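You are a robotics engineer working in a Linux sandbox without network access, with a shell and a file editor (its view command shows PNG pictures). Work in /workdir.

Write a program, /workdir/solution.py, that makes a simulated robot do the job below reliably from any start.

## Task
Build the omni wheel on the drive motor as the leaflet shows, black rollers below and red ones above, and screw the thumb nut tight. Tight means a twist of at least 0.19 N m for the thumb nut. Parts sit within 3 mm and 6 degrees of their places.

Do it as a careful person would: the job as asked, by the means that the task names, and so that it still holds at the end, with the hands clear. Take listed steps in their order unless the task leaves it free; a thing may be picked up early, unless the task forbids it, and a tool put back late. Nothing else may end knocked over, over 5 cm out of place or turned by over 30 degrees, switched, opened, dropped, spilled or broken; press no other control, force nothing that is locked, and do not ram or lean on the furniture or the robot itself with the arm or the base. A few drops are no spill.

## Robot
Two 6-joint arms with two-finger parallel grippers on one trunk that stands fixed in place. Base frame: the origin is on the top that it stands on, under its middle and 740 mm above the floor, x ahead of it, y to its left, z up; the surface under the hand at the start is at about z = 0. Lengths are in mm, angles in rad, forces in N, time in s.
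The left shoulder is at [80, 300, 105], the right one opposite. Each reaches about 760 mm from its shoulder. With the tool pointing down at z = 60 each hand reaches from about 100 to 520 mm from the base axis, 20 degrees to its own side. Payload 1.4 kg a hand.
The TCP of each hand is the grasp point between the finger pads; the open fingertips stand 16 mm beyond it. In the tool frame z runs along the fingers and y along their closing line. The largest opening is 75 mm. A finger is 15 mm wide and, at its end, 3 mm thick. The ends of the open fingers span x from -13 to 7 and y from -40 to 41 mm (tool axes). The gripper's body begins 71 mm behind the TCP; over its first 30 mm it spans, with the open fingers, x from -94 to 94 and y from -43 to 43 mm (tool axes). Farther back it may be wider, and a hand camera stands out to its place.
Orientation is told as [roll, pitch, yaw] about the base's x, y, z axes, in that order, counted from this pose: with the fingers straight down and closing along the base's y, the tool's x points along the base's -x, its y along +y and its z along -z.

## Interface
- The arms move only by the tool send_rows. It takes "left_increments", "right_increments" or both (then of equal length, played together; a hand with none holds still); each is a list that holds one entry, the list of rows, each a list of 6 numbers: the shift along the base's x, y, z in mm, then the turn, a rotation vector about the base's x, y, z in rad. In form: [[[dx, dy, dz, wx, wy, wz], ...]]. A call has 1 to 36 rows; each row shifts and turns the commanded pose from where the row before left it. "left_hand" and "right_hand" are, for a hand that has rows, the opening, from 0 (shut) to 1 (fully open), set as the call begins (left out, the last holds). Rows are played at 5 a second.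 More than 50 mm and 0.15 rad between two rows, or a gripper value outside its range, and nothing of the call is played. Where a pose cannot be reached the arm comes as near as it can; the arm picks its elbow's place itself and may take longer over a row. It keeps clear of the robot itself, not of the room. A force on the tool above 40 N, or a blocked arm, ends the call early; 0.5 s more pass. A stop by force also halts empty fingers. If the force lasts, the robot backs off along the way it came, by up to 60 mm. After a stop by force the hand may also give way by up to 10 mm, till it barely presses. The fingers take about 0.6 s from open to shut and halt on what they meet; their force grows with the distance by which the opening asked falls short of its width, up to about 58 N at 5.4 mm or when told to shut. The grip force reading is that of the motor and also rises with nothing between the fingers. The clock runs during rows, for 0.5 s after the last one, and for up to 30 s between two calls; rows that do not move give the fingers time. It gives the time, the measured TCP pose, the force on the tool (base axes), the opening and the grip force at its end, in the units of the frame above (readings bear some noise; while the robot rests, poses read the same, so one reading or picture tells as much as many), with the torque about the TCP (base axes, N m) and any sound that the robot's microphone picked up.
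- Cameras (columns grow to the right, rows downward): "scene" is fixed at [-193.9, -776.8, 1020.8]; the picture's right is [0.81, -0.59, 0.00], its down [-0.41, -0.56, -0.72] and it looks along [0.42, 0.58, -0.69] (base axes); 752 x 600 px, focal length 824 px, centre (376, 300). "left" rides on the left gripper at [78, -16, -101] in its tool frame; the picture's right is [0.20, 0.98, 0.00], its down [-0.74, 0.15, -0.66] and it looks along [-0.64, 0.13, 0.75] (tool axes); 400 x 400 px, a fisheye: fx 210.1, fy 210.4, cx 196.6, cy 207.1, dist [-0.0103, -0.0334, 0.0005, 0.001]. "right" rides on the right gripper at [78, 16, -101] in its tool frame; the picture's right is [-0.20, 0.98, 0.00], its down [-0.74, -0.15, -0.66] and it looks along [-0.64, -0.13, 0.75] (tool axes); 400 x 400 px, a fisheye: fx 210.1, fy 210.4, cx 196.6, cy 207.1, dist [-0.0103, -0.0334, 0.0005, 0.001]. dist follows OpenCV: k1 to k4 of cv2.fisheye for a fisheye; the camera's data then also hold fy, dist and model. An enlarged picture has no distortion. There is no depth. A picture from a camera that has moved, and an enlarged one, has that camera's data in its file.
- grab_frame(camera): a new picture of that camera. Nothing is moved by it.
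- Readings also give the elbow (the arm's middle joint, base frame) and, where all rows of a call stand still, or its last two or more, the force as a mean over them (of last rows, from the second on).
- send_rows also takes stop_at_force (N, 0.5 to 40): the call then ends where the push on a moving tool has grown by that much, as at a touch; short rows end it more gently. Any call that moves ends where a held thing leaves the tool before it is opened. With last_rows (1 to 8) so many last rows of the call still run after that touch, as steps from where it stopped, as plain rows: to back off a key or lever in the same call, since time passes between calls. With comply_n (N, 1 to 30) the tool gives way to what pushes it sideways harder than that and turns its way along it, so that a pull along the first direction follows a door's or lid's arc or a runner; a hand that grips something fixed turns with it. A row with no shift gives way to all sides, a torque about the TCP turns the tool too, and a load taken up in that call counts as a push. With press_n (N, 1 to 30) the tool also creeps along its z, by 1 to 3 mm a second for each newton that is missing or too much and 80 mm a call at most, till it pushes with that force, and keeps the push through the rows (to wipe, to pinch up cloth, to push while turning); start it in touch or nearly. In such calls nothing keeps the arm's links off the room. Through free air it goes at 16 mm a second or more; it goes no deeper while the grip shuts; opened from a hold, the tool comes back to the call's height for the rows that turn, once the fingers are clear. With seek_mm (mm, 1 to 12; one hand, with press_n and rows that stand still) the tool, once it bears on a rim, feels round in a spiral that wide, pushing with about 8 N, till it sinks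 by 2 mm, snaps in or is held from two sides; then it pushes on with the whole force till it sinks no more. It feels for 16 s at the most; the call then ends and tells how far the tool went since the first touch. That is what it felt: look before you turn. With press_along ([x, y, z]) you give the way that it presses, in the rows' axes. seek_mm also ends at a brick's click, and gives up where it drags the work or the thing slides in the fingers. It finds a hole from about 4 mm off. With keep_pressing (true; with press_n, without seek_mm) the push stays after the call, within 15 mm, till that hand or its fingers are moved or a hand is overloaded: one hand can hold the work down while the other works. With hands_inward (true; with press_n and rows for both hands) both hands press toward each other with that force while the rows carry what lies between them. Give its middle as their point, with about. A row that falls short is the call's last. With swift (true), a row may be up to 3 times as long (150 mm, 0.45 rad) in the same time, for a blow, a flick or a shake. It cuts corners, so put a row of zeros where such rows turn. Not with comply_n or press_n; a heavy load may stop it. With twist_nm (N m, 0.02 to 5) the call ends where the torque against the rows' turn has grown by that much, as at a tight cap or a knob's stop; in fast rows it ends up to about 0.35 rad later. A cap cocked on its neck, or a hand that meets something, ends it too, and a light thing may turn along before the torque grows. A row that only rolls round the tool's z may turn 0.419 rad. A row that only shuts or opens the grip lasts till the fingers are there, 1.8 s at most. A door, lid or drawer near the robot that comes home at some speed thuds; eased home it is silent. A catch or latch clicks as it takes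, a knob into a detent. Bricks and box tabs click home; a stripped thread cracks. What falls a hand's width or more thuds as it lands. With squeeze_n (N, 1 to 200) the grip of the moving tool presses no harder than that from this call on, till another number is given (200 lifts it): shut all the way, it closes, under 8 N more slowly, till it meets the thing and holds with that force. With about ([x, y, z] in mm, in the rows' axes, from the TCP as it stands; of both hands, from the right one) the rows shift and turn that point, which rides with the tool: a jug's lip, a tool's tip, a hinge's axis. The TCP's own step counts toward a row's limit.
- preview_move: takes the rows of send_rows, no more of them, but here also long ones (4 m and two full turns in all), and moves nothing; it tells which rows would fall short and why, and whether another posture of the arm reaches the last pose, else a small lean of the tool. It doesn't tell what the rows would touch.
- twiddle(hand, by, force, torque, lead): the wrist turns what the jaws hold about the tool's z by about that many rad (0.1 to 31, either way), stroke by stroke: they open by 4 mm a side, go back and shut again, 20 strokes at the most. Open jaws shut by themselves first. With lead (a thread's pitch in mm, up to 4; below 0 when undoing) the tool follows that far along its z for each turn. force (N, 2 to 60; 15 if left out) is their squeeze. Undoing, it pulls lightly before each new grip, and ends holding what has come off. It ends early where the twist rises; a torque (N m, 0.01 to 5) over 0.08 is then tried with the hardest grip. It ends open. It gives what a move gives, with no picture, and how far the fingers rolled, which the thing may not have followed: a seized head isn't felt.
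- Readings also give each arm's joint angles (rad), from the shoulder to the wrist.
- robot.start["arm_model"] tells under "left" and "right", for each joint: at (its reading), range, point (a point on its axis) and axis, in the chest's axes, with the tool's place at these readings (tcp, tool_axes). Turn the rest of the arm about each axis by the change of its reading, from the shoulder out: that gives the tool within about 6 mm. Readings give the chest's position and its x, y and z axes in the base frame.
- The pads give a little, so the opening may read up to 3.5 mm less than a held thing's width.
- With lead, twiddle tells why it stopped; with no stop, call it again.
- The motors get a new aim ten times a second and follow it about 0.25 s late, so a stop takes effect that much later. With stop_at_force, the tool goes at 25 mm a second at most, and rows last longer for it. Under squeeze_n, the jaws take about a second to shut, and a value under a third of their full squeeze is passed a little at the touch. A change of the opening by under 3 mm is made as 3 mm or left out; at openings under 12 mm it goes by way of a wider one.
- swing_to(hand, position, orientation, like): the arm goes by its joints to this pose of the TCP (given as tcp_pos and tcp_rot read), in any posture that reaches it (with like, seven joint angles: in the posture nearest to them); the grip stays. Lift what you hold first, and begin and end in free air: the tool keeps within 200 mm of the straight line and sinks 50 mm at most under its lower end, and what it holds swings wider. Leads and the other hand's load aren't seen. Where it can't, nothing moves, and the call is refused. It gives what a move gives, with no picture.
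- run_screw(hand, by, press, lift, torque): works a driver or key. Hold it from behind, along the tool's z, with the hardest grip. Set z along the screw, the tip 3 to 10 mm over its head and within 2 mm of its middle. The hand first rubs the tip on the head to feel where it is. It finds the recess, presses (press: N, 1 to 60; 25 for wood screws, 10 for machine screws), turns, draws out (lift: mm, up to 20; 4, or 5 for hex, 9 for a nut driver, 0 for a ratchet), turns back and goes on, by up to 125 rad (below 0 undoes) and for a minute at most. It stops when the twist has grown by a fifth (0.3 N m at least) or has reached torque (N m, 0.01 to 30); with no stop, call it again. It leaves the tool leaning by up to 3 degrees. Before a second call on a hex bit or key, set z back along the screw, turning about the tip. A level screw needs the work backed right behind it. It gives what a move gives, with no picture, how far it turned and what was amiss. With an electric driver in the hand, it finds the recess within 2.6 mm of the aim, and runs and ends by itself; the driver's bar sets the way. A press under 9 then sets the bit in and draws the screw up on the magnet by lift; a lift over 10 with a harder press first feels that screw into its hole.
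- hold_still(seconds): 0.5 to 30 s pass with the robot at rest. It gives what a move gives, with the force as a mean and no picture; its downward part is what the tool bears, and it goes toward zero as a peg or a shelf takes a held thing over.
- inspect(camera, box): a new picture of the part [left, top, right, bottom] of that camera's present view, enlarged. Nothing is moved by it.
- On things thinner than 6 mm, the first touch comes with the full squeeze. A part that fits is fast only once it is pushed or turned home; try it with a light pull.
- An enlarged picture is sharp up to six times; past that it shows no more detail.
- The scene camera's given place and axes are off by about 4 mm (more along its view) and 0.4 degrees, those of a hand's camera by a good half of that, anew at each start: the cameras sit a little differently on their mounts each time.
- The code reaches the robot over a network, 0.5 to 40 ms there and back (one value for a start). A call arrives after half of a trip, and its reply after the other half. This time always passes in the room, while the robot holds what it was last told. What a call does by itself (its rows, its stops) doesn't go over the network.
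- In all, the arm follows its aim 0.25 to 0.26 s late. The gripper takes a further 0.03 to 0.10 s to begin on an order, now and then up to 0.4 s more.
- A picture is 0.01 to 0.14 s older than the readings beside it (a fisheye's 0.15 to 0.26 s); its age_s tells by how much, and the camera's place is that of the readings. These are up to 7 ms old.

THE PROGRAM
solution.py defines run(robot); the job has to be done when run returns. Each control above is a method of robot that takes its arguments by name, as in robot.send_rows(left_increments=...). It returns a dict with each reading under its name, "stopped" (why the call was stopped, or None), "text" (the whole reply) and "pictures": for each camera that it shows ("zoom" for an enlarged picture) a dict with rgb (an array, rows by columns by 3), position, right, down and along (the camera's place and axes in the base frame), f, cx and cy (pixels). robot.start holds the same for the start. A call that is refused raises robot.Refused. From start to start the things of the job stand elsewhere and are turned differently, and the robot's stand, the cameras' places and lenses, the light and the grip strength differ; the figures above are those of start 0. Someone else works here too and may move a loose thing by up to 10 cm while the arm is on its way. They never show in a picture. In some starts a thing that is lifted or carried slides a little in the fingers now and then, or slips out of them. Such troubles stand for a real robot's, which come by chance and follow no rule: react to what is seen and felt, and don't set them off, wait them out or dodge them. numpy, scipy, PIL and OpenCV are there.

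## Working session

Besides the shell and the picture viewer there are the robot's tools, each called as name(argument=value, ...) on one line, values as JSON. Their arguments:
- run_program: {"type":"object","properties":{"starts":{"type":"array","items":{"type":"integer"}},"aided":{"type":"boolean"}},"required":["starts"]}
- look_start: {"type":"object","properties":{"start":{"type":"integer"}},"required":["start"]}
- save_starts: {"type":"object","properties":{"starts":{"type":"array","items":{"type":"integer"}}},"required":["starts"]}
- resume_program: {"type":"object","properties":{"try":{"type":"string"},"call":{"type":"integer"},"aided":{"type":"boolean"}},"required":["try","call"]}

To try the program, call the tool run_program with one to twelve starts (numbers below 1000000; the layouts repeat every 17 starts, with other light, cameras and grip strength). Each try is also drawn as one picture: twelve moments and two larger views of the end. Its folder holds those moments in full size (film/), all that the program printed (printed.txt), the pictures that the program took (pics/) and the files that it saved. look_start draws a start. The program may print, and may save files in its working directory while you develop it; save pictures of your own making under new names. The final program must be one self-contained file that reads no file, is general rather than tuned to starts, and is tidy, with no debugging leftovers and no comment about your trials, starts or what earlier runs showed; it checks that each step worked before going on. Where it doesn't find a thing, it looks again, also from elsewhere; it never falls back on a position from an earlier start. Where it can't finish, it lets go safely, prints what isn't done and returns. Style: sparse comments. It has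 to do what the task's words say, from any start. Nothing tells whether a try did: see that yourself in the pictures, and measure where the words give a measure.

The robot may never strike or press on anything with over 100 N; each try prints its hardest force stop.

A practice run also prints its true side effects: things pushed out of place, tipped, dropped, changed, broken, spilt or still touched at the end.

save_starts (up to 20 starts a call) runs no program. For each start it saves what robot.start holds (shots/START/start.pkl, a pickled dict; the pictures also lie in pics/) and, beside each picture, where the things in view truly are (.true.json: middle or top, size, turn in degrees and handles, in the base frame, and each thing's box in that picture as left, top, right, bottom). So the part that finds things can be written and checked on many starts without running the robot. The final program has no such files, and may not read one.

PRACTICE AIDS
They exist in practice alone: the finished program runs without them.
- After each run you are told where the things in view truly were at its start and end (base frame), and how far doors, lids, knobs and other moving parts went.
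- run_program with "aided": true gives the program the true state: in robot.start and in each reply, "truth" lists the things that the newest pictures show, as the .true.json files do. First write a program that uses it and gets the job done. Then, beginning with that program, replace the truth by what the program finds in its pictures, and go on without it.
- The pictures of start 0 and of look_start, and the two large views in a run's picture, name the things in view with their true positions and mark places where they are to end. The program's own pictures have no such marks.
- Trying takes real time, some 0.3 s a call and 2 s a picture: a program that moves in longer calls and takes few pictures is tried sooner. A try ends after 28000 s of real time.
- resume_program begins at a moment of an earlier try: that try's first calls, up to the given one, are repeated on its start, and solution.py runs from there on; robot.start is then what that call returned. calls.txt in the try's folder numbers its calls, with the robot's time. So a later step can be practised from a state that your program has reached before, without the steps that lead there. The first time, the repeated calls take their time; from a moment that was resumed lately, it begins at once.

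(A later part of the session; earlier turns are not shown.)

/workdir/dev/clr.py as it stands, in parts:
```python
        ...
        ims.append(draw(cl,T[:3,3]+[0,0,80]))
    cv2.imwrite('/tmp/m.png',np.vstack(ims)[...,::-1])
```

run_program(starts=[187,188,189,190,191,192,193,194,195,196,197,198])

```text
start 187: the program ran to its end; ended at 1111 s after 794 calls; force stops 0; side effects: none; picture: runs/032_start187/film.png
truly, at the start (base frame, mm): drive motor middle [306.0, -49.0, 72.0], turned -79.0 degrees; white star plate middle [257.0, 181.0, 20.0], turned -108.0 degrees; blue star plate middle [344.0, 416.0, 14.0], turned -60.0 degrees; yellow star plate middle [432.0, 213.0, 18.0], turned -110.0 degrees; black roller middle [356.0, -203.0, 22.0], turned -117.0 degrees; black roller middle [359.0, -306.0, 22.0], turned -117.0 degrees; black roller middle [445.0, -249.0, 22.0], turned -117.0 degrees; black roller middle [448.0, -352.0, 22.0], turned -117.0 degrees; red roller middle [315.0, -283.0, 22.0], turned -117.0 degrees; red roller middle [400.0, -226.0, 22.0], turned -117.0 degrees; red roller middle [403.0, -329.0, 22.0], turned -117.0 degrees; red roller middle [489.0, -272.0, 22.0], turned -117.0 degrees; thumb nut middle [477.0, 35.0, 8.0], turned -148.0 degrees; roller rack middle [402.0, -278.0, 13.0], turned -117.0 degrees; round block middle [397.0, 352.0, 7.0], turned -115.0 degrees; round block middle [432.0, 213.0, 7.0], turned -110.0 degrees
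truly, at the end (base frame, mm): drive motor middle [306.0, -50.0, 72.0], turned -79.0 degrees; white star plate middle [306.0, -49.0, 86.0], turned -80.0 degrees; blue star plate middle [306.0, -50.0, 106.0], turned -79.0 degrees; yellow star plate middle [306.0, -50.0, 124.0], turned -169.0 degrees; black roller middle [261.0, -58.0, 89.0], turned -80.0 degrees; black roller middle [315.0, -94.0, 89.0], turned -170.0 degrees; red roller middle [280.0, -88.0, 117.0], turned 145.0 degrees; red roller middle [268.0, -24.0, 117.0], turned -124.0 degrees; red roller middle [332.0, -13.0, 117.0], turned 145.0 degrees; red roller middle [344.0, -76.0, 117.0], turned -124.0 degrees; thumb nut middle [306.0, -50.0, 135.0], turned -117.0 degrees; round block middle [397.0, 352.0, 7.0], turned -115.0 degrees; round block middle [276.0, 196.0, 7.0], turned -117.0 degrees; roller rack middle [403.0, -278.0, 13.0], turned -117.0 degrees; round block middle [433.0, 213.0, 7.0], turned -109.0 degrees
Setback: stopped in row 5 (left hand): the held thing left the tool; the commanded pose is now the measured one
Setback: the motor lies elsewhere
The wheel is built and the nut is tight.

start 188: the program ran to its end; ended at 1022 s after 677 calls; force stops 0; side effects: none; picture: runs/032_start188/film.png
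truly, at the start (base frame, mm): drive motor middle [309.0, 23.0, 72.0], turned 68.0 degrees; white star plate middle [156.0, 171.0, 6.0], turned 179.0 degrees; blue star plate middle [428.0, 455.0, 26.0], turned 125.0 degrees; yellow star plate middle [431.0, 244.0, 18.0], turned -90.0 degrees; black roller middle [251.0, -147.0, 22.0], turned -98.0 degrees; black roller middle [289.0, -243.0, 22.0], turned -98.0 degrees; black roller middle [350.0, -160.0, 22.0], turned -98.0 degrees; black roller middle [388.0, -256.0, 22.0], turned -98.0 degrees; red roller middle [239.0, -236.0, 22.0], turned -98.0 degrees; red roller middle [301.0, -153.0, 22.0], turned -98.0 degrees; red roller middle [338.0, -249.0, 22.0], turned -98.0 degrees; red roller middle [400.0, -166.0, 22.0], turned -98.0 degrees; thumb nut middle [459.0, 20.0, 8.0], turned 80.0 degrees; round block middle [431.0, 244.0, 7.0], turned -90.0 degrees; round block middle [310.0, 240.0, 7.0], turned -90.0 degrees; roller rack middle [320.0, -201.0, 13.0], turned -98.0 degrees
truly, at the end (base frame, mm): drive motor middle [309.0, 23.0, 72.0], turned 68.0 degrees; white star plate middle [309.0, 23.0, 86.0], turned 157.0 degrees; blue star plate middle [309.0, 23.0, 106.0], turned -23.0 degrees; yellow star plate middle [309.0, 22.0, 124.0], turned 157.0 degrees; black roller middle [291.0, -20.0, 89.0], turned -23.0 degrees; black roller middle [327.0, 65.0, 89.0], turned -23.0 degrees; black roller middle [267.0, 40.0, 89.0], turned -113.0 degrees; black roller middle [351.0, 4.0, 89.0], turned -113.0 degrees; red roller middle [351.0, 39.0, 117.0], turned -68.0 degrees; red roller middle [326.0, -21.0, 117.0], turned -158.0 degrees; red roller middle [292.0, 65.0, 117.0], turned -158.0 degrees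; red roller middle [267.0, 5.0, 117.0], turned -68.0 degrees; thumb nut middle [309.0, 23.0, 135.0], turned -167.0 degrees; round block middle [310.0, 240.0, 7.0], turned -90.0 degrees; roller rack middle [321.0, -201.0, 13.0], turned -98.0 degrees; round block middle [468.0, 447.0, 7.0], turned -61.0 degrees
Setback: the white lies elsewhere
Setback: the black lies elsewhere
Setback: the red lies elsewhere
The wheel is built and the nut is tight.

start 189: the program ran to its end; ended at 924 s after 679 calls; force stops 0; side effects: none; picture: runs/032_start189/film.png
truly, at the start (base frame, mm): drive motor middle [232.0, 80.0, 72.0], turned -13.0 degrees; white star plate middle [219.0, 259.0, 18.0], turned 18.0 degrees; blue star plate middle [225.0, 534.0, 14.0], turned -135.0 degrees; yellow star plate middle [375.0, 350.0, 18.0], turned -82.0 degrees; black roller middle [186.0, -119.0, 22.0], turned -86.0 degrees; black roller middle [243.0, -205.0, 22.0], turned -86.0 degrees; black roller middle [286.0, -111.0, 22.0], turned -86.0 degrees; black roller middle [343.0, -197.0, 22.0], turned -86.0 degrees; red roller middle [193.0, -209.0, 22.0], turned -86.0 degrees; red roller middle [236.0, -115.0, 22.0], turned -86.0 degrees; red roller middle [293.0, -201.0, 22.0], turned -86.0 degrees; red roller middle [336.0, -108.0, 22.0], turned -86.0 degrees; thumb nut middle [349.0, 90.0, 8.0], turned 15.0 degrees; round block middle [375.0, 350.0, 7.0], turned -82.0 degrees; round block middle [241.0, 291.0, 7.0], turned -87.0 degrees; roller rack middle [265.0, -158.0, 13.0], turned -86.0 degrees
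truly, at the end (base frame, mm): drive motor middle [232.0, 80.0, 72.0], turned -13.0 degrees; white star plate middle [232.0, 80.0, 86.0], turned -13.0 degrees; blue star plate middle [232.0, 80.0, 106.0], turned 77.0 degrees; yellow star plate middle [232.0, 80.0, 124.0], turned 167.0 degrees; black roller middle [277.0, 70.0, 89.0], turned -103.0 degrees; black roller middle [222.0, 36.0, 89.0], turned -13.0 degrees; black roller middle [188.0, 91.0, 89.0], turned -103.0 degrees; black roller middle [243.0, 124.0, 89.0], turned -13.0 degrees; red roller middle [193.0, 55.0, 117.0], turned -58.0 degrees; red roller middle [271.0, 105.0, 117.0], turned -58.0 degrees; red roller middle [208.0, 119.0, 117.0], turned 32.0 degrees; red roller middle [256.0, 41.0, 117.0], turned 32.0 degrees; thumb nut middle [232.0, 80.0, 135.0], turned 15.0 degrees; round block middle [242.0, 292.0, 7.0], turned -87.0 degrees; round block middle [310.0, 493.0, 7.0], turned -53.0 degrees; round block middle [375.0, 350.0, 7.0], turned -82.0 degrees
The wheel is built and the nut is tight.

start 190: the program ran to its end; ended at 958 s after 662 calls; force stops 0; side effects: none; picture: runs/032_start190/film.png
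truly, at the start (base frame, mm): drive motor middle [304.0, -117.0, 72.0], turned 18.0 degrees; white star plate middle [299.0, 98.0, 15.0], turned 91.0 degrees; blue star plate middle [344.0, 333.0, 21.0], turned 33.0 degrees; yellow star plate middle [445.0, 77.0, 18.0], turned -97.0 degrees; black roller middle [173.0, -302.0, 22.0], turned -74.0 degrees; black roller middle [246.0, -374.0, 22.0], turned -74.0 degrees; black roller middle [269.0, -274.0, 22.0], turned -74.0 degrees; black roller middle [342.0, -346.0, 22.0], turned -74.0 degrees; red roller middle [198.0, -388.0, 22.0], turned -74.0 degrees; red roller middle [221.0, -288.0, 22.0], turned -74.0 degrees; red roller middle [294.0, -360.0, 22.0], turned -74.0 degrees; red roller middle [317.0, -260.0, 22.0], turned -74.0 degrees; thumb nut middle [550.0, -341.0, 8.0], turned -131.0 degrees; round block middle [402.0, 281.0, 7.0], turned -104.0 degrees; roller rack middle [258.0, -324.0, 13.0], turned -74.0 degrees; round block middle [330.0, 145.0, 7.0], turned -94.0 degrees
truly, at the end (base frame, mm): drive motor middle [304.0, -117.0, 72.0], turned 18.0 degrees; white star plate middle [303.0, -117.0, 86.0], turned 17.0 degrees; blue star plate middle [303.0, -117.0, 106.0], turned -73.0 degrees; yellow star plate middle [303.0, -117.0, 124.0], turned -163.0 degrees; black roller middle [317.0, -160.0, 89.0], turned -163.0 degrees; black roller middle [259.0, -130.0, 89.0], turned 107.0 degrees; black roller middle [347.0, -104.0, 89.0], turned -73.0 degrees; black roller middle [290.0, -73.0, 89.0], turned 17.0 degrees; red roller middle [344.0, -139.0, 117.0], turned 62.0 degrees; red roller middle [282.0, -157.0, 117.0], turned -28.0 degrees; red roller middle [324.0, -76.0, 117.0], turned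 -28.0 degrees; red roller middle [263.0, -96.0, 117.0], turned -118.0 degrees; thumb nut middle [304.0, -117.0, 135.0], turned -38.0 degrees; roller rack middle [258.0, -324.0, 13.0], turned -74.0 degrees; round block middle [402.0, 281.0, 7.0], turned -104.0 degrees; round block middle [330.0, 145.0, 7.0], turned -94.0 degrees
The wheel is built and the nut is tight.

start 191: the program ran to its end; ended at 1088 s after 784 calls; force stops 0; side effects: none; picture: runs/032_start191/film.png
truly, at the start (base frame, mm): drive motor middle [318.0, 1.0, 72.0], turned 115.0 degrees; white star plate middle [183.0, -111.0, 6.0], turned 69.0 degrees; blue star plate middle [-150.0, 103.0, 24.0], turned 131.0 degrees; yellow star plate middle [173.0, 175.0, 18.0], turned -59.0 degrees; black roller middle [332.0, -287.0, 22.0], turned -20.0 degrees; black roller middle [434.0, -270.0, 22.0], turned -20.0 degrees; black roller middle [366.0, -193.0, 22.0], turned -20.0 degrees; black roller middle [468.0, -176.0, 22.0], turned -20.0 degrees; red roller middle [417.0, -317.0, 22.0], turned -20.0 degrees; red roller middle [349.0, -240.0, 22.0], turned -20.0 degrees; red roller middle [451.0, -223.0, 22.0], turned -20.0 degrees; red roller middle [383.0, -146.0, 22.0], turned -20.0 degrees; thumb nut middle [471.0, -55.0, 8.0], turned 11.0 degrees; wheel leaflet middle [404.0, 284.0, 133.0], turned -44.0 degrees; roller rack middle [400.0, -231.0, 13.0], turned -20.0 degrees; round block middle [173.0, 175.0, 7.0], turned -59.0 degrees
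truly, at the end (base frame, mm): drive motor middle [318.0, 1.0, 72.0], turned 115.0 degrees; white star plate middle [317.0, 1.0, 86.0], turned -64.0 degrees; blue star plate middle [317.0, 1.0, 106.0], turned -154.0 degrees; yellow star plate middle [317.0, 1.0, 124.0], turned -65.0 degrees; black roller middle [338.0, -40.0, 89.0], turned 26.0 degrees; black roller middle [359.0, 21.0, 89.0], turned 116.0 degrees; black roller middle [276.0, -20.0, 89.0], turned 116.0 degrees; black roller middle [297.0, 42.0, 89.0], turned 26.0 degrees; red roller middle [333.0, 44.0, 117.0], turned -19.0 degrees; red roller middle [361.0, -14.0, 117.0], turned 71.0 degrees; red roller middle [275.0, 17.0, 117.0], turned 71.0 degrees; red roller middle [303.0, -43.0, 117.0], turned -20.0 degrees; thumb nut middle [318.0, 1.0, 135.0], turned 100.0 degrees; wheel leaflet middle [404.0, 284.0, 133.0], turned -44.0 degrees; round block middle [172.0, 176.0, 7.0], turned -59.0 degrees; roller rack middle [400.0, -231.0, 13.0], turned -20.0 degrees
Setback: the black lies elsewhere
Setback: the blue lies elsewhere
Setback: the motor lies elsewhere
The wheel is built and the nut is tight.

start 192: the program ran to its end; ended at 1046 s after 699 calls; force stops 0; side effects: none; picture: runs/032_start192/film.png
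truly, at the start (base frame, mm): drive motor middle [370.0, -104.0, 72.0], turned -84.0 degrees; white star plate middle [140.0, -36.0, 6.0], turned 113.0 degrees; blue star plate middle [263.0, 366.0, 23.0], turned -50.0 degrees; yellow star plate middle [412.0, 167.0, 18.0], turned -63.0 degrees; black roller middle [227.0, -261.0, 22.0], turned -88.0 degrees; black roller middle [280.0, -350.0, 22.0], turned -88.0 degrees; black roller middle [327.0, -258.0, 22.0], turned -88.0 degrees; black roller middle [380.0, -347.0, 22.0], turned -88.0 degrees; red roller middle [230.0, -351.0, 22.0], turned -88.0 degrees; red roller middle [277.0, -260.0, 22.0], turned -88.0 degrees; red roller middle [330.0, -348.0, 22.0], turned -88.0 degrees; red roller middle [377.0, -257.0, 22.0], turned -88.0 degrees; thumb nut middle [432.0, 48.0, 8.0], turned 113.0 degrees; roller rack middle [304.0, -304.0, 13.0], turned -88.0 degrees; round block middle [412.0, 167.0, 7.0], turned -63.0 degrees; round block middle [227.0, 319.0, 7.0], turned -109.0 degrees
truly, at the end (base frame, mm): drive motor middle [370.0, -104.0, 72.0], turned -84.0 degrees; white star plate middle [370.0, -104.0, 86.0], turned 6.0 degrees; blue star plate middle [370.0, -104.0, 106.0], turned -174.0 degrees; yellow star plate middle [370.0, -104.0, 124.0], turned -174.0 degrees; black roller middle [375.0, -150.0, 89.0], turned 6.0 degrees; black roller middle [325.0, -109.0, 89.0], turned 96.0 degrees; black roller middle [365.0, -59.0, 89.0], turned -174.0 degrees; black roller middle [416.0, -99.0, 89.0], turned 96.0 degrees; red roller middle [341.0, -140.0, 117.0], turned -38.0 degrees; red roller middle [406.0, -133.0, 117.0], turned -129.0 degrees; red roller middle [399.0, -68.0, 117.0], turned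 141.0 degrees; red roller middle [335.0, -75.0, 117.0], turned -129.0 degrees; thumb nut middle [370.0, -104.0, 135.0], turned -155.0 degrees; round block middle [227.0, 319.0, 7.0], turned -109.0 degrees; roller rack middle [307.0, -304.0, 13.0], turned -88.0 degrees; round block middle [260.0, 140.0, 7.0], turned -90.0 degrees
Setback: the yellow lies elsewhere
Setback: the nut lies elsewhere
The wheel is built and the nut is tight.

start 193: the program ran to its end; ended at 1012 s after 683 calls; force stops 0; side effects: none; picture: runs/032_start193/film.png
truly, at the start (base frame, mm): drive motor middle [348.0, 47.0, 72.0], turned -4.0 degrees; white star plate middle [179.0, 155.0, 6.0], turned -174.0 degrees; blue star plate middle [454.0, 469.0, 14.0], turned -84.0 degrees; yellow star plate middle [433.0, 202.0, 18.0], turned -72.0 degrees; black roller middle [243.0, -96.0, 22.0], turned -93.0 degrees; black roller middle [288.0, -188.0, 22.0], turned -93.0 degrees; black roller middle [343.0, -101.0, 22.0], turned -93.0 degrees; black roller middle [388.0, -193.0, 22.0], turned -93.0 degrees; red roller middle [238.0, -186.0, 22.0], turned -93.0 degrees; red roller middle [293.0, -98.0, 22.0], turned -93.0 degrees; red roller middle [338.0, -191.0, 22.0], turned -93.0 degrees; red roller middle [393.0, -103.0, 22.0], turned -93.0 degrees; thumb nut middle [489.0, -21.0, 8.0], turned -109.0 degrees; round block middle [433.0, 202.0, 7.0], turned -72.0 degrees; round block middle [310.0, 240.0, 7.0], turned -90.0 degrees; round block middle [367.0, 417.0, 7.0], turned -73.0 degrees
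truly, at the end (base frame, mm): drive motor middle [348.0, 47.0, 72.0], turned -4.0 degrees; white star plate middle [347.0, 47.0, 86.0], turned 176.0 degrees; blue star plate middle [347.0, 47.0, 106.0], turned 176.0 degrees; yellow star plate middle [348.0, 47.0, 124.0], turned -4.0 degrees; black roller middle [343.0, 1.0, 89.0], turned -4.0 degrees; black roller middle [393.0, 43.0, 89.0], turned -94.0 degrees; black roller middle [302.0, 50.0, 89.0], turned -94.0 degrees; black roller middle [350.0, 92.0, 89.0], turned -4.0 degrees; red roller middle [382.0, 78.0, 117.0], turned -49.0 degrees; red roller middle [313.0, 18.0, 117.0], turned -49.0 degrees; red roller middle [377.0, 13.0, 117.0], turned -139.0 degrees; red roller middle [318.0, 82.0, 117.0], turned -139.0 degrees; thumb nut middle [348.0, 47.0, 135.0], turned 15.0 degrees; round block middle [367.0, 417.0, 7.0], turned -73.0 degrees; round block middle [310.0, 240.0, 7.0], turned -90.0 degrees; roller rack middle [314.0, -144.0, 13.0], turned -93.0 degrees
The wheel is built and the nut is tight.

start 194: the program ran to its end; ended at 996 s after 697 calls; force stops 0; side effects: none; picture: runs/032_start194/film.png
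truly, at the start (base frame, mm): drive motor middle [322.0, 116.0, 72.0], turned 7.0 degrees; white star plate middle [399.0, 451.0, 6.0], turned 131.0 degrees; blue star plate middle [200.0, 374.0, 14.0], turned -81.0 degrees; yellow star plate middle [464.0, 264.0, 18.0], turned -93.0 degrees; black roller middle [310.0, -141.0, 22.0], turned -117.0 degrees; black roller middle [314.0, -244.0, 22.0], turned -117.0 degrees; black roller middle [400.0, -186.0, 22.0], turned -117.0 degrees; black roller middle [404.0, -289.0, 22.0], turned -117.0 degrees; red roller middle [270.0, -221.0, 22.0], turned -117.0 degrees; red roller middle [355.0, -163.0, 22.0], turned -117.0 degrees; red roller middle [359.0, -266.0, 22.0], turned -117.0 degrees; red roller middle [444.0, -208.0, 22.0], turned -117.0 degrees; thumb nut middle [467.0, 36.0, 8.0], turned -155.0 degrees; round block middle [464.0, 264.0, 7.0], turned -93.0 degrees; roller rack middle [357.0, -215.0, 13.0], turned -117.0 degrees; round block middle [300.0, 390.0, 7.0], turned -90.0 degrees
truly, at the end (base frame, mm): drive motor middle [322.0, 116.0, 72.0], turned 7.0 degrees; white star plate middle [322.0, 116.0, 86.0], turned 97.0 degrees; blue star plate middle [322.0, 116.0, 106.0], turned -83.0 degrees; yellow star plate middle [322.0, 116.0, 124.0], turned -83.0 degrees; black roller middle [316.0, 161.0, 89.0], turned 7.0 degrees; black roller middle [368.0, 122.0, 89.0], turned -83.0 degrees; black roller middle [328.0, 71.0, 89.0], turned -173.0 degrees; black roller middle [277.0, 110.0, 89.0], turned -83.0 degrees; red roller middle [350.0, 153.0, 117.0], turned -38.0 degrees; red roller middle [358.0, 88.0, 117.0], turned 52.0 degrees; red roller middle [285.0, 144.0, 117.0], turned -128.0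 degrees; red roller middle [294.0, 80.0, 117.0], turned -38.0 degrees; thumb nut middle [322.0, 116.0, 135.0], turned -29.0 degrees; round block middle [300.0, 390.0, 7.0], turned -90.0 degrees; round block middle [260.0, 240.0, 7.0], turned -90.0 degrees; roller rack middle [357.0, -215.0, 13.0], turned -117.0 degrees
Setback: the white lies elsewhere
The wheel is built and the nut is tight.

start 195: the program ran to its end; ended at 1041 s after 692 calls; force stops 0; side effects: none; picture: runs/032_start195/film.png
truly, at the start (base frame, mm): drive motor middle [338.0, -104.0, 72.0], turned 17.0 degrees; white star plate middle [154.0, -15.0, 6.0], turned -102.0 degrees; blue star plate middle [257.0, 284.0, 24.0], turned 173.0 degrees; yellow star plate middle [458.0, 207.0, 18.0], turned -79.0 degrees; black roller middle [268.0, -274.0, 22.0], turned -105.0 degrees; black roller middle [293.0, -374.0, 22.0], turned -105.0 degrees; black roller middle [364.0, -300.0, 22.0], turned -105.0 degrees; black roller middle [389.0, -400.0, 22.0], turned -105.0 degrees; red roller middle [244.0, -361.0, 22.0], turned -105.0 degrees; red roller middle [316.0, -287.0, 22.0], turned -105.0 degrees; red roller middle [341.0, -387.0, 22.0], turned -105.0 degrees; red roller middle [413.0, -313.0, 22.0], turned -105.0 degrees; thumb nut middle [377.0, 34.0, 8.0], turned -171.0 degrees; roller rack middle [329.0, -337.0, 13.0], turned -105.0 degrees; round block middle [458.0, 207.0, 7.0], turned -79.0 degrees; round block middle [269.0, 236.0, 7.0], turned -58.0 degrees
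truly, at the end (base frame, mm): drive motor middle [338.0, -104.0, 72.0], turned 16.0 degrees; white star plate middle [338.0, -104.0, 86.0], turned -74.0 degrees; blue star plate middle [338.0, -105.0, 106.0], turned -164.0 degrees; yellow star plate middle [338.0, -105.0, 124.0], turned -164.0 degrees; black roller middle [350.0, -148.0, 89.0], turned -164.0 degrees; black roller middle [324.0, -61.0, 89.0], turned 16.0 degrees; black roller middle [294.0, -117.0, 89.0], turned -74.0 degrees; black roller middle [382.0, -92.0, 89.0], turned 106.0 degrees; red roller middle [316.0, -145.0, 117.0], turned -29.0 degrees; red roller middle [298.0, -82.0, 117.0], turned -119.0 degrees; red roller middle [361.0, -64.0, 117.0], turned -29.0 degrees; red roller middle [378.0, -127.0, 117.0], turned 61.0 degrees; thumb nut middle [338.0, -104.0, 135.0], turned -67.0 degrees; roller rack middle [327.0, -336.0, 13.0], turned -105.0 degrees; round block middle [270.0, 236.0, 7.0], turned -58.0 degrees; round block middle [310.0, 140.0, 7.0], turned -90.0 degrees
The wheel is built and the nut is tight.

start 196: the program ran to its end; ended at 1045 s after 766 calls; force stops 0; side effects: none; picture: runs/032_start196/film.png
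truly, at the start (base frame, mm): drive motor middle [364.0, 22.0, 72.0], turned -72.0 degrees; white star plate middle [273.0, 182.0, 14.0], turned 102.0 degrees; blue star plate middle [206.0, 479.0, 14.0], turned 134.0 degrees; yellow star plate middle [433.0, 226.0, 18.0], turned -67.0 degrees; black roller middle [251.0, -253.0, 22.0], turned -57.0 degrees; black roller middle [342.0, -302.0, 22.0], turned -57.0 degrees; black roller middle [335.0, -199.0, 22.0], turned -57.0 degrees; black roller middle [426.0, -247.0, 22.0], turned -57.0 degrees; red roller middle [300.0, -329.0, 22.0], turned -57.0 degrees; red roller middle [293.0, -226.0, 22.0], turned -57.0 degrees; red roller middle [384.0, -274.0, 22.0], turned -57.0 degrees; red roller middle [377.0, -172.0, 22.0], turned -57.0 degrees; thumb nut middle [485.0, 40.0, 8.0], turned 7.0 degrees; round block middle [433.0, 226.0, 7.0], turned -67.0 degrees; roller rack middle [339.0, -250.0, 13.0], turned -57.0 degrees; round block middle [310.0, 240.0, 7.0], turned -90.0 degrees
truly, at the end (base frame, mm): drive motor middle [364.0, 22.0, 72.0], turned -72.0 degrees; white star plate middle [364.0, 22.0, 86.0], turned -161.0 degrees; blue star plate middle [364.0, 22.0, 106.0], turned 18.0 degrees; yellow star plate middle [364.0, 22.0, 124.0], turned 18.0 degrees; black roller middle [378.0, -22.0, 89.0], turned 19.0 degrees; black roller middle [320.0, 7.0, 89.0], turned 109.0 degrees; black roller middle [407.0, 37.0, 89.0], turned -71.0 degrees; black roller middle [349.0, 65.0, 89.0], turned 19.0 degrees; red roller middle [323.0, 42.0, 117.0], turned 63.0 degrees; red roller middle [384.0, 63.0, 117.0], turned -27.0 degrees; red roller middle [404.0, 1.0, 117.0], turned 63.0 degrees; red roller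 middle [343.0, -19.0, 117.0], turned 154.0 degrees; thumb nut middle [364.0, 22.0, 135.0], turned 120.0 degrees; round block middle [244.0, 399.0, 7.0], turned -111.0 degrees; roller rack middle [339.0, -251.0, 13.0], turned -57.0 degrees; round block middle [310.0, 240.0, 7.0], turned -90.0 degrees
The wheel is built and the nut is tight.

start 197: the program ran to its end; ended at 1011 s after 695 calls; force stops 0; side effects: none; picture: runs/032_start197/film.png
truly, at the start (base frame, mm): drive motor middle [481.0, 47.0, 72.0], turned 103.0 degrees; white star plate middle [413.0, -182.0, 6.0], turned -49.0 degrees; blue star plate middle [694.0, 124.0, 14.0], turned 43.0 degrees; yellow star plate middle [666.0, -149.0, 18.0], turned -172.0 degrees; black roller middle [231.0, -28.0, 22.0], turned -166.0 degrees; black roller middle [155.0, -99.0, 22.0], turned -166.0 degrees; black roller middle [255.0, -125.0, 22.0], turned -166.0 degrees; black roller middle [180.0, -196.0, 22.0], turned -166.0 degrees; red roller middle [143.0, -50.0, 22.0], turned -166.0 degrees; red roller middle [243.0, -77.0, 22.0], turned -166.0 degrees; red roller middle [167.0, -147.0, 22.0], turned -166.0 degrees; red roller middle [267.0, -174.0, 22.0], turned -166.0 degrees; thumb nut middle [536.0, -201.0, 8.0], turned -72.0 degrees; wheel leaflet middle [439.0, -389.0, 133.0], turned 179.0 degrees; roller rack middle [205.0, -112.0, 13.0], turned -166.0 degrees; round block middle [666.0, -149.0, 7.0], turned -172.0 degrees
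truly, at the end (base frame, mm): drive motor middle [481.0, 47.0, 72.0], turned 103.0 degrees; white star plate middle [481.0, 47.0, 86.0], turned 13.0 degrees; blue star plate middle [481.0, 47.0, 106.0], turned 13.0 degrees; yellow star plate middle [481.0, 48.0, 124.0], turned -167.0 degrees; black roller middle [470.0, 92.0, 89.0], turned 13.0 degrees; black roller middle [526.0, 57.0, 89.0], turned 103.0 degrees; black roller middle [491.0, 3.0, 89.0], turned -167.0 degrees; black roller middle [436.0, 37.0, 89.0], turned -77.0 degrees; red roller middle [505.0, 86.0, 117.0], turned -31.0 degrees; red roller middle [520.0, 24.0, 117.0], turned -122.0 degrees; red roller middle [456.0, 9.0, 117.0], turned -32.0 degrees; red roller middle [441.0, 72.0, 117.0], turned 58.0 degrees; thumb nut middle [481.0, 47.0, 135.0], turned 9.0 degrees; wheel leaflet middle [439.0, -389.0, 133.0], turned 179.0 degrees; roller rack middle [205.0, -111.0, 13.0], turned -166.0 degrees
The wheel is built and the nut is tight.

start 198: the program ran to its end; ended at 1095 s after 735 calls; force stops 0; side effects: none; picture: runs/032_start198/film.png
truly, at the start (base frame, mm): drive motor middle [332.0, -3.0, 72.0], turned 67.0 degrees; white star plate middle [224.0, 261.0, 17.0], turned 50.0 degrees; blue star plate middle [263.0, 486.0, 14.0], turned -42.0 degrees; yellow star plate middle [421.0, 244.0, 18.0], turned -122.0 degrees; black roller middle [201.0, -155.0, 22.0], turned -88.0 degrees; black roller middle [254.0, -243.0, 22.0], turned -88.0 degrees; black roller middle [301.0, -151.0, 22.0], turned -88.0 degrees; black roller middle [353.0, -240.0, 22.0], turned -88.0 degrees; red roller middle [204.0, -245.0, 22.0], turned -88.0 degrees; red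 roller middle [251.0, -153.0, 22.0], turned -88.0 degrees; red roller middle [304.0, -241.0, 22.0], turned -88.0 degrees; red roller middle [351.0, -150.0, 22.0], turned -88.0 degrees; thumb nut middle [479.0, 117.0, 8.0], turned 110.0 degrees; round block middle [421.0, 244.0, 7.0], turned -122.0 degrees; round block middle [267.0, 244.0, 7.0], turned -106.0 degrees; round block middle [274.0, 392.0, 7.0], turned -79.0 degrees
truly, at the end (base frame, mm): drive motor middle [332.0, -3.0, 72.0], turned 67.0 degrees; white star plate middle [332.0, -3.0, 86.0], turned -24.0 degrees; blue star plate middle [332.0, -3.0, 106.0], turned 156.0 degrees; yellow star plate middle [332.0, -3.0, 124.0], turned 156.0 degrees; black roller middle [374.0, -22.0, 89.0], turned -113.0 degrees; black roller middle [350.0, 39.0, 89.0], turned -23.0 degrees; black roller middle [313.0, -46.0, 89.0], turned 156.0 degrees; black roller middle [290.0, 15.0, 89.0], turned 66.0 degrees; red roller middle [375.0, 13.0, 117.0], turned -69.0 degrees; red roller middle [315.0, 40.0, 117.0], turned -159.0 degrees; red roller middle [348.0, -46.0, 117.0], turned 21.0 degrees; red roller middle [289.0, -20.0, 117.0], turned -69.0 degrees; thumb nut middle [332.0, -3.0, 135.0], turned 139.0 degrees; round block middle [274.0, 392.0, 7.0], turned -79.0 degrees; round block middle [268.0, 244.0, 7.0], turned -106.0 degrees; roller rack middle [279.0, -197.0, 13.0], turned -89.0 degrees
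Setback: the nut has tipped
Setback: the nut has tipped
The wheel is built and the nut is tight.
```

View /workdir/runs/032_start187/film.png

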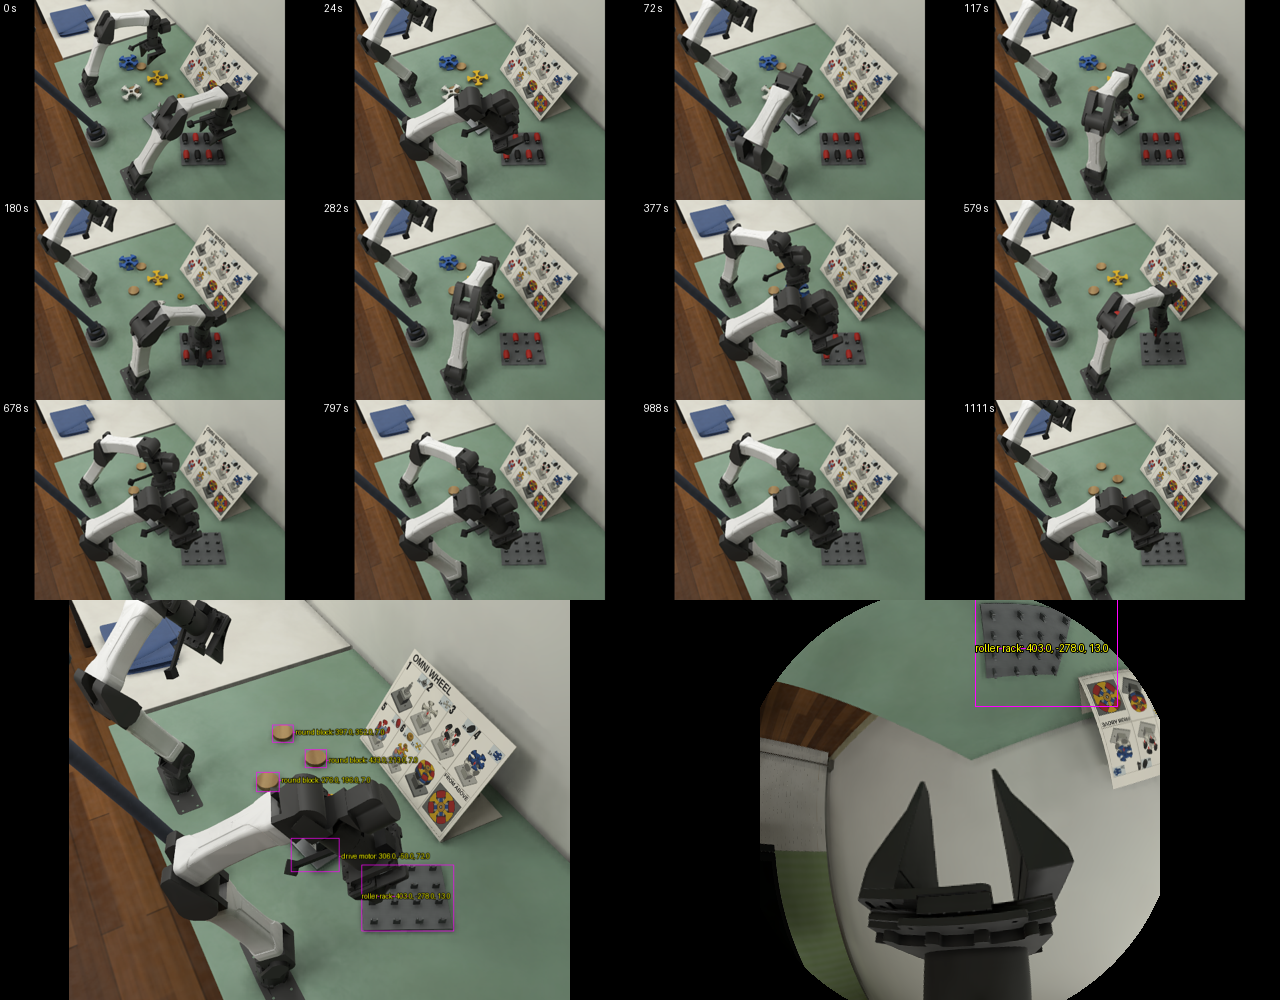

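View /workdir/runs/032_start198/film.png

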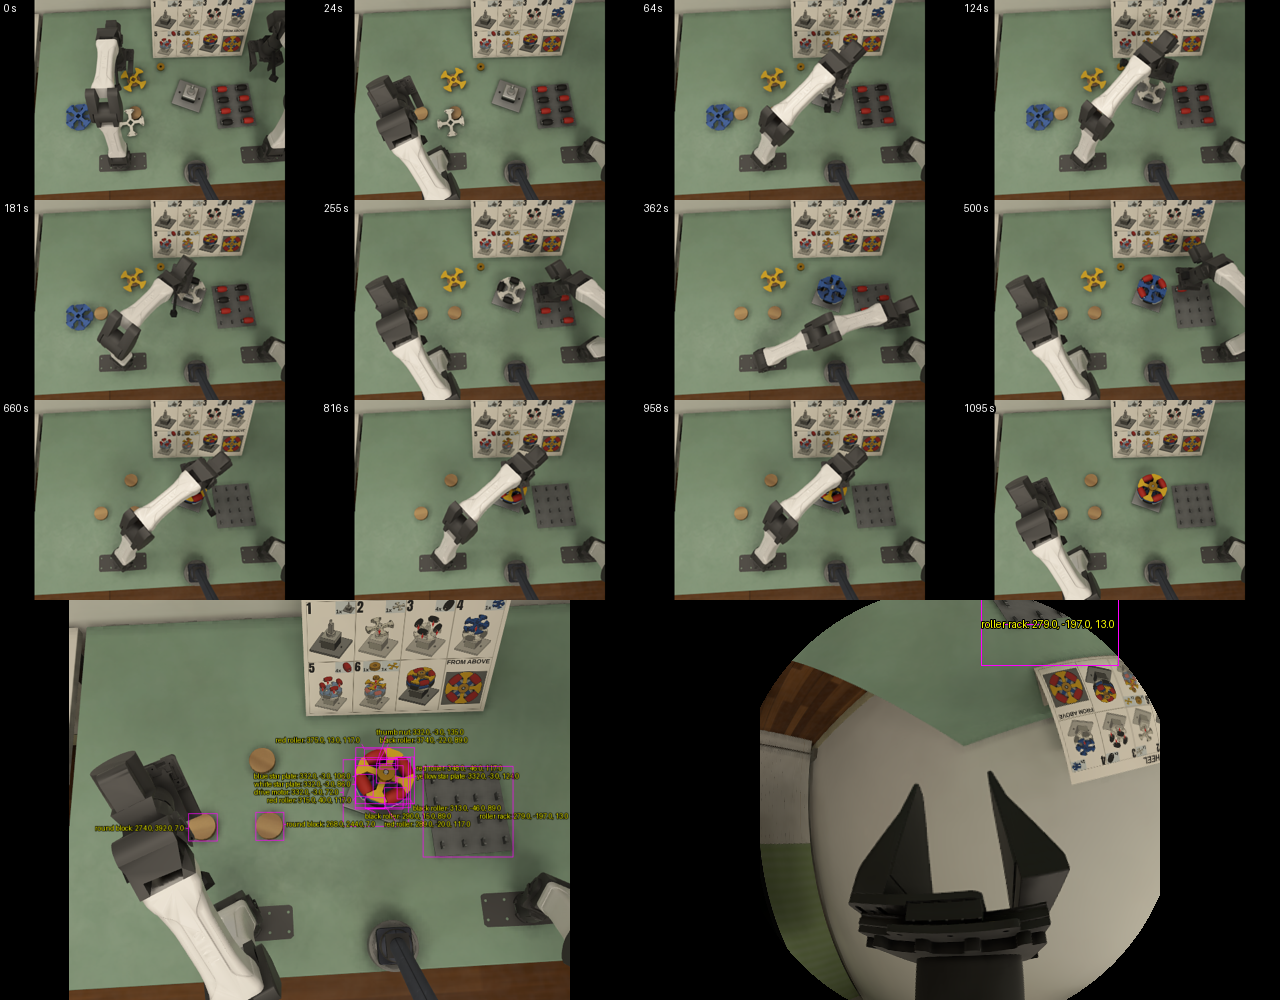

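```bash
cd /workdir; ls runs/032_start198 | head; ls runs/032_start198/pics | wc -l; ls runs/032_start198/pics | tail -4; cat runs/032_start198/printed.txt; head -5 runs/032_start198/calls.txt | cut -c1-200; cat dev/show.py
```

```text
calls.txt
film
film.png
pics
printed.txt
solution.py
662
762_zoom.json
762_zoom.png
763_zoom.json
763_zoom.png
Setback: the nut has tipped
Setback: the nut has tipped
The wheel is built and the nut is tight.
1 0.1 s inspect
2 2.2 s send_rows
3 5.2 s send_rows
4 5.2 s inspect
5 7.3 s send_rows
from lib import *
import sys,glob
def rundir(a): return sorted(glob.glob(f'{_d}/../runs/*_start{a}' if a.isdigit() else f'{_d}/../runs/{a}'))[-1]
import lib; _d=os.path.dirname(os.path.abspath(lib.__file__))
def fits(d):
    f=open(d+'/fits.pkl','rb'); out=[]
    while True:
        try: out.append(pickle.load(f))
        except EOFError: return out
SH=dict(SHAPES,FINGER=FINGER,PALM=PALM,LINK=LINK,SHEET=SHEET,FITTINGS=FITTINGS)
def getv(d,n): return mkview(*pickle.load(open(d+'/v%03d.pkl'%n,'rb')))
if __name__=='__main__':
    d=rundir(sys.argv[1]); F=fits(d); ims=[]
    for a in sys.argv[2:]:
        raw=a.endswith('r'); n=int(a.rstrip('r')); v=gam(getv(d,n),.8); im=v.rgb.copy(); last={}
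        for ns,parts,T0,prior,bl,reaches,T,sc in F:
            if n in ns and not raw: last[(parts[0][0],tuple((T[:3,3]/25).round()))]=(parts,T,bl)
        for k,(parts,T,bl) in enumerate(last.values()):
            overlay(v,[(SH[s],T@L) for s,L in parts],[(SH[s],L) for s,L in bl],im=im,col=[(255,0,255),(255,120,0),(0,160,0)][k%3])
        cv2.putText(im,str(n),(4,16),0,.55,(255,0,0),2); ims.append(cv2.resize(im,(int(400*im.shape[1]/im.shape[0]),400))[:,:500])
    mont(ims,min(4,len(ims)))
```

```bash
cd /workdir; cat > dev/sheet.py <<'EOF'
# python3 sheet.py rundir first last step  -> /tmp/m.png (the program's own pictures)
import sys,glob,cv2,numpy as np,os
d='/workdir/runs/'+sys.argv[1]+'/pics/'; fs=sorted(glob.glob(d+'*.png'),key=lambda f:int(os.path.basename(f).split('_')[0]))
num=lambda f:int(os.path.basename(f).split('_')[0])
a,b,st=map(int,sys.argv[2:5]); fs=[f for f in fs if a<=num(f)<=b][::st][:30]; S=int(sys.argv[5]) if len(sys.argv)>5 else 220
ims=[]
for f in fs:
    im=cv2.resize(cv2.imread(f),(S,S)); cv2.putText(im,os.path.basename(f)[:-4],(3,14),0,.45,(0,0,255),1); ims.append(im)
n=max(1320//S,1); ims+=[np.zeros((S,S,3),np.uint8)]*(-len(ims)%n)
cv2.imwrite(sys.argv[6] if len(sys.argv)>6 else '/tmp/m.png',np.vstack([np.hstack(ims[i:i+n]) for i in range(0,len(ims),n)]))
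EOF
awk '$2>=330 && $2<=400' runs/032_start187/calls.txt | sed -n '1p;$p'; awk '$2>=560 && $2<=660' runs/032_start198/calls.txt | sed -n '1p;$p'; python3 dev/sheet.py 032_start187 240 330 2 220 /tmp/a.png; python3 dev/sheet.py 032_start198 470 560 1 220 /tmp/b.png
```

```text
289 331.2 s inspect
342 399.5 s inspect
429 560.7 s send_rows
494 648.7 s grab_frame
```

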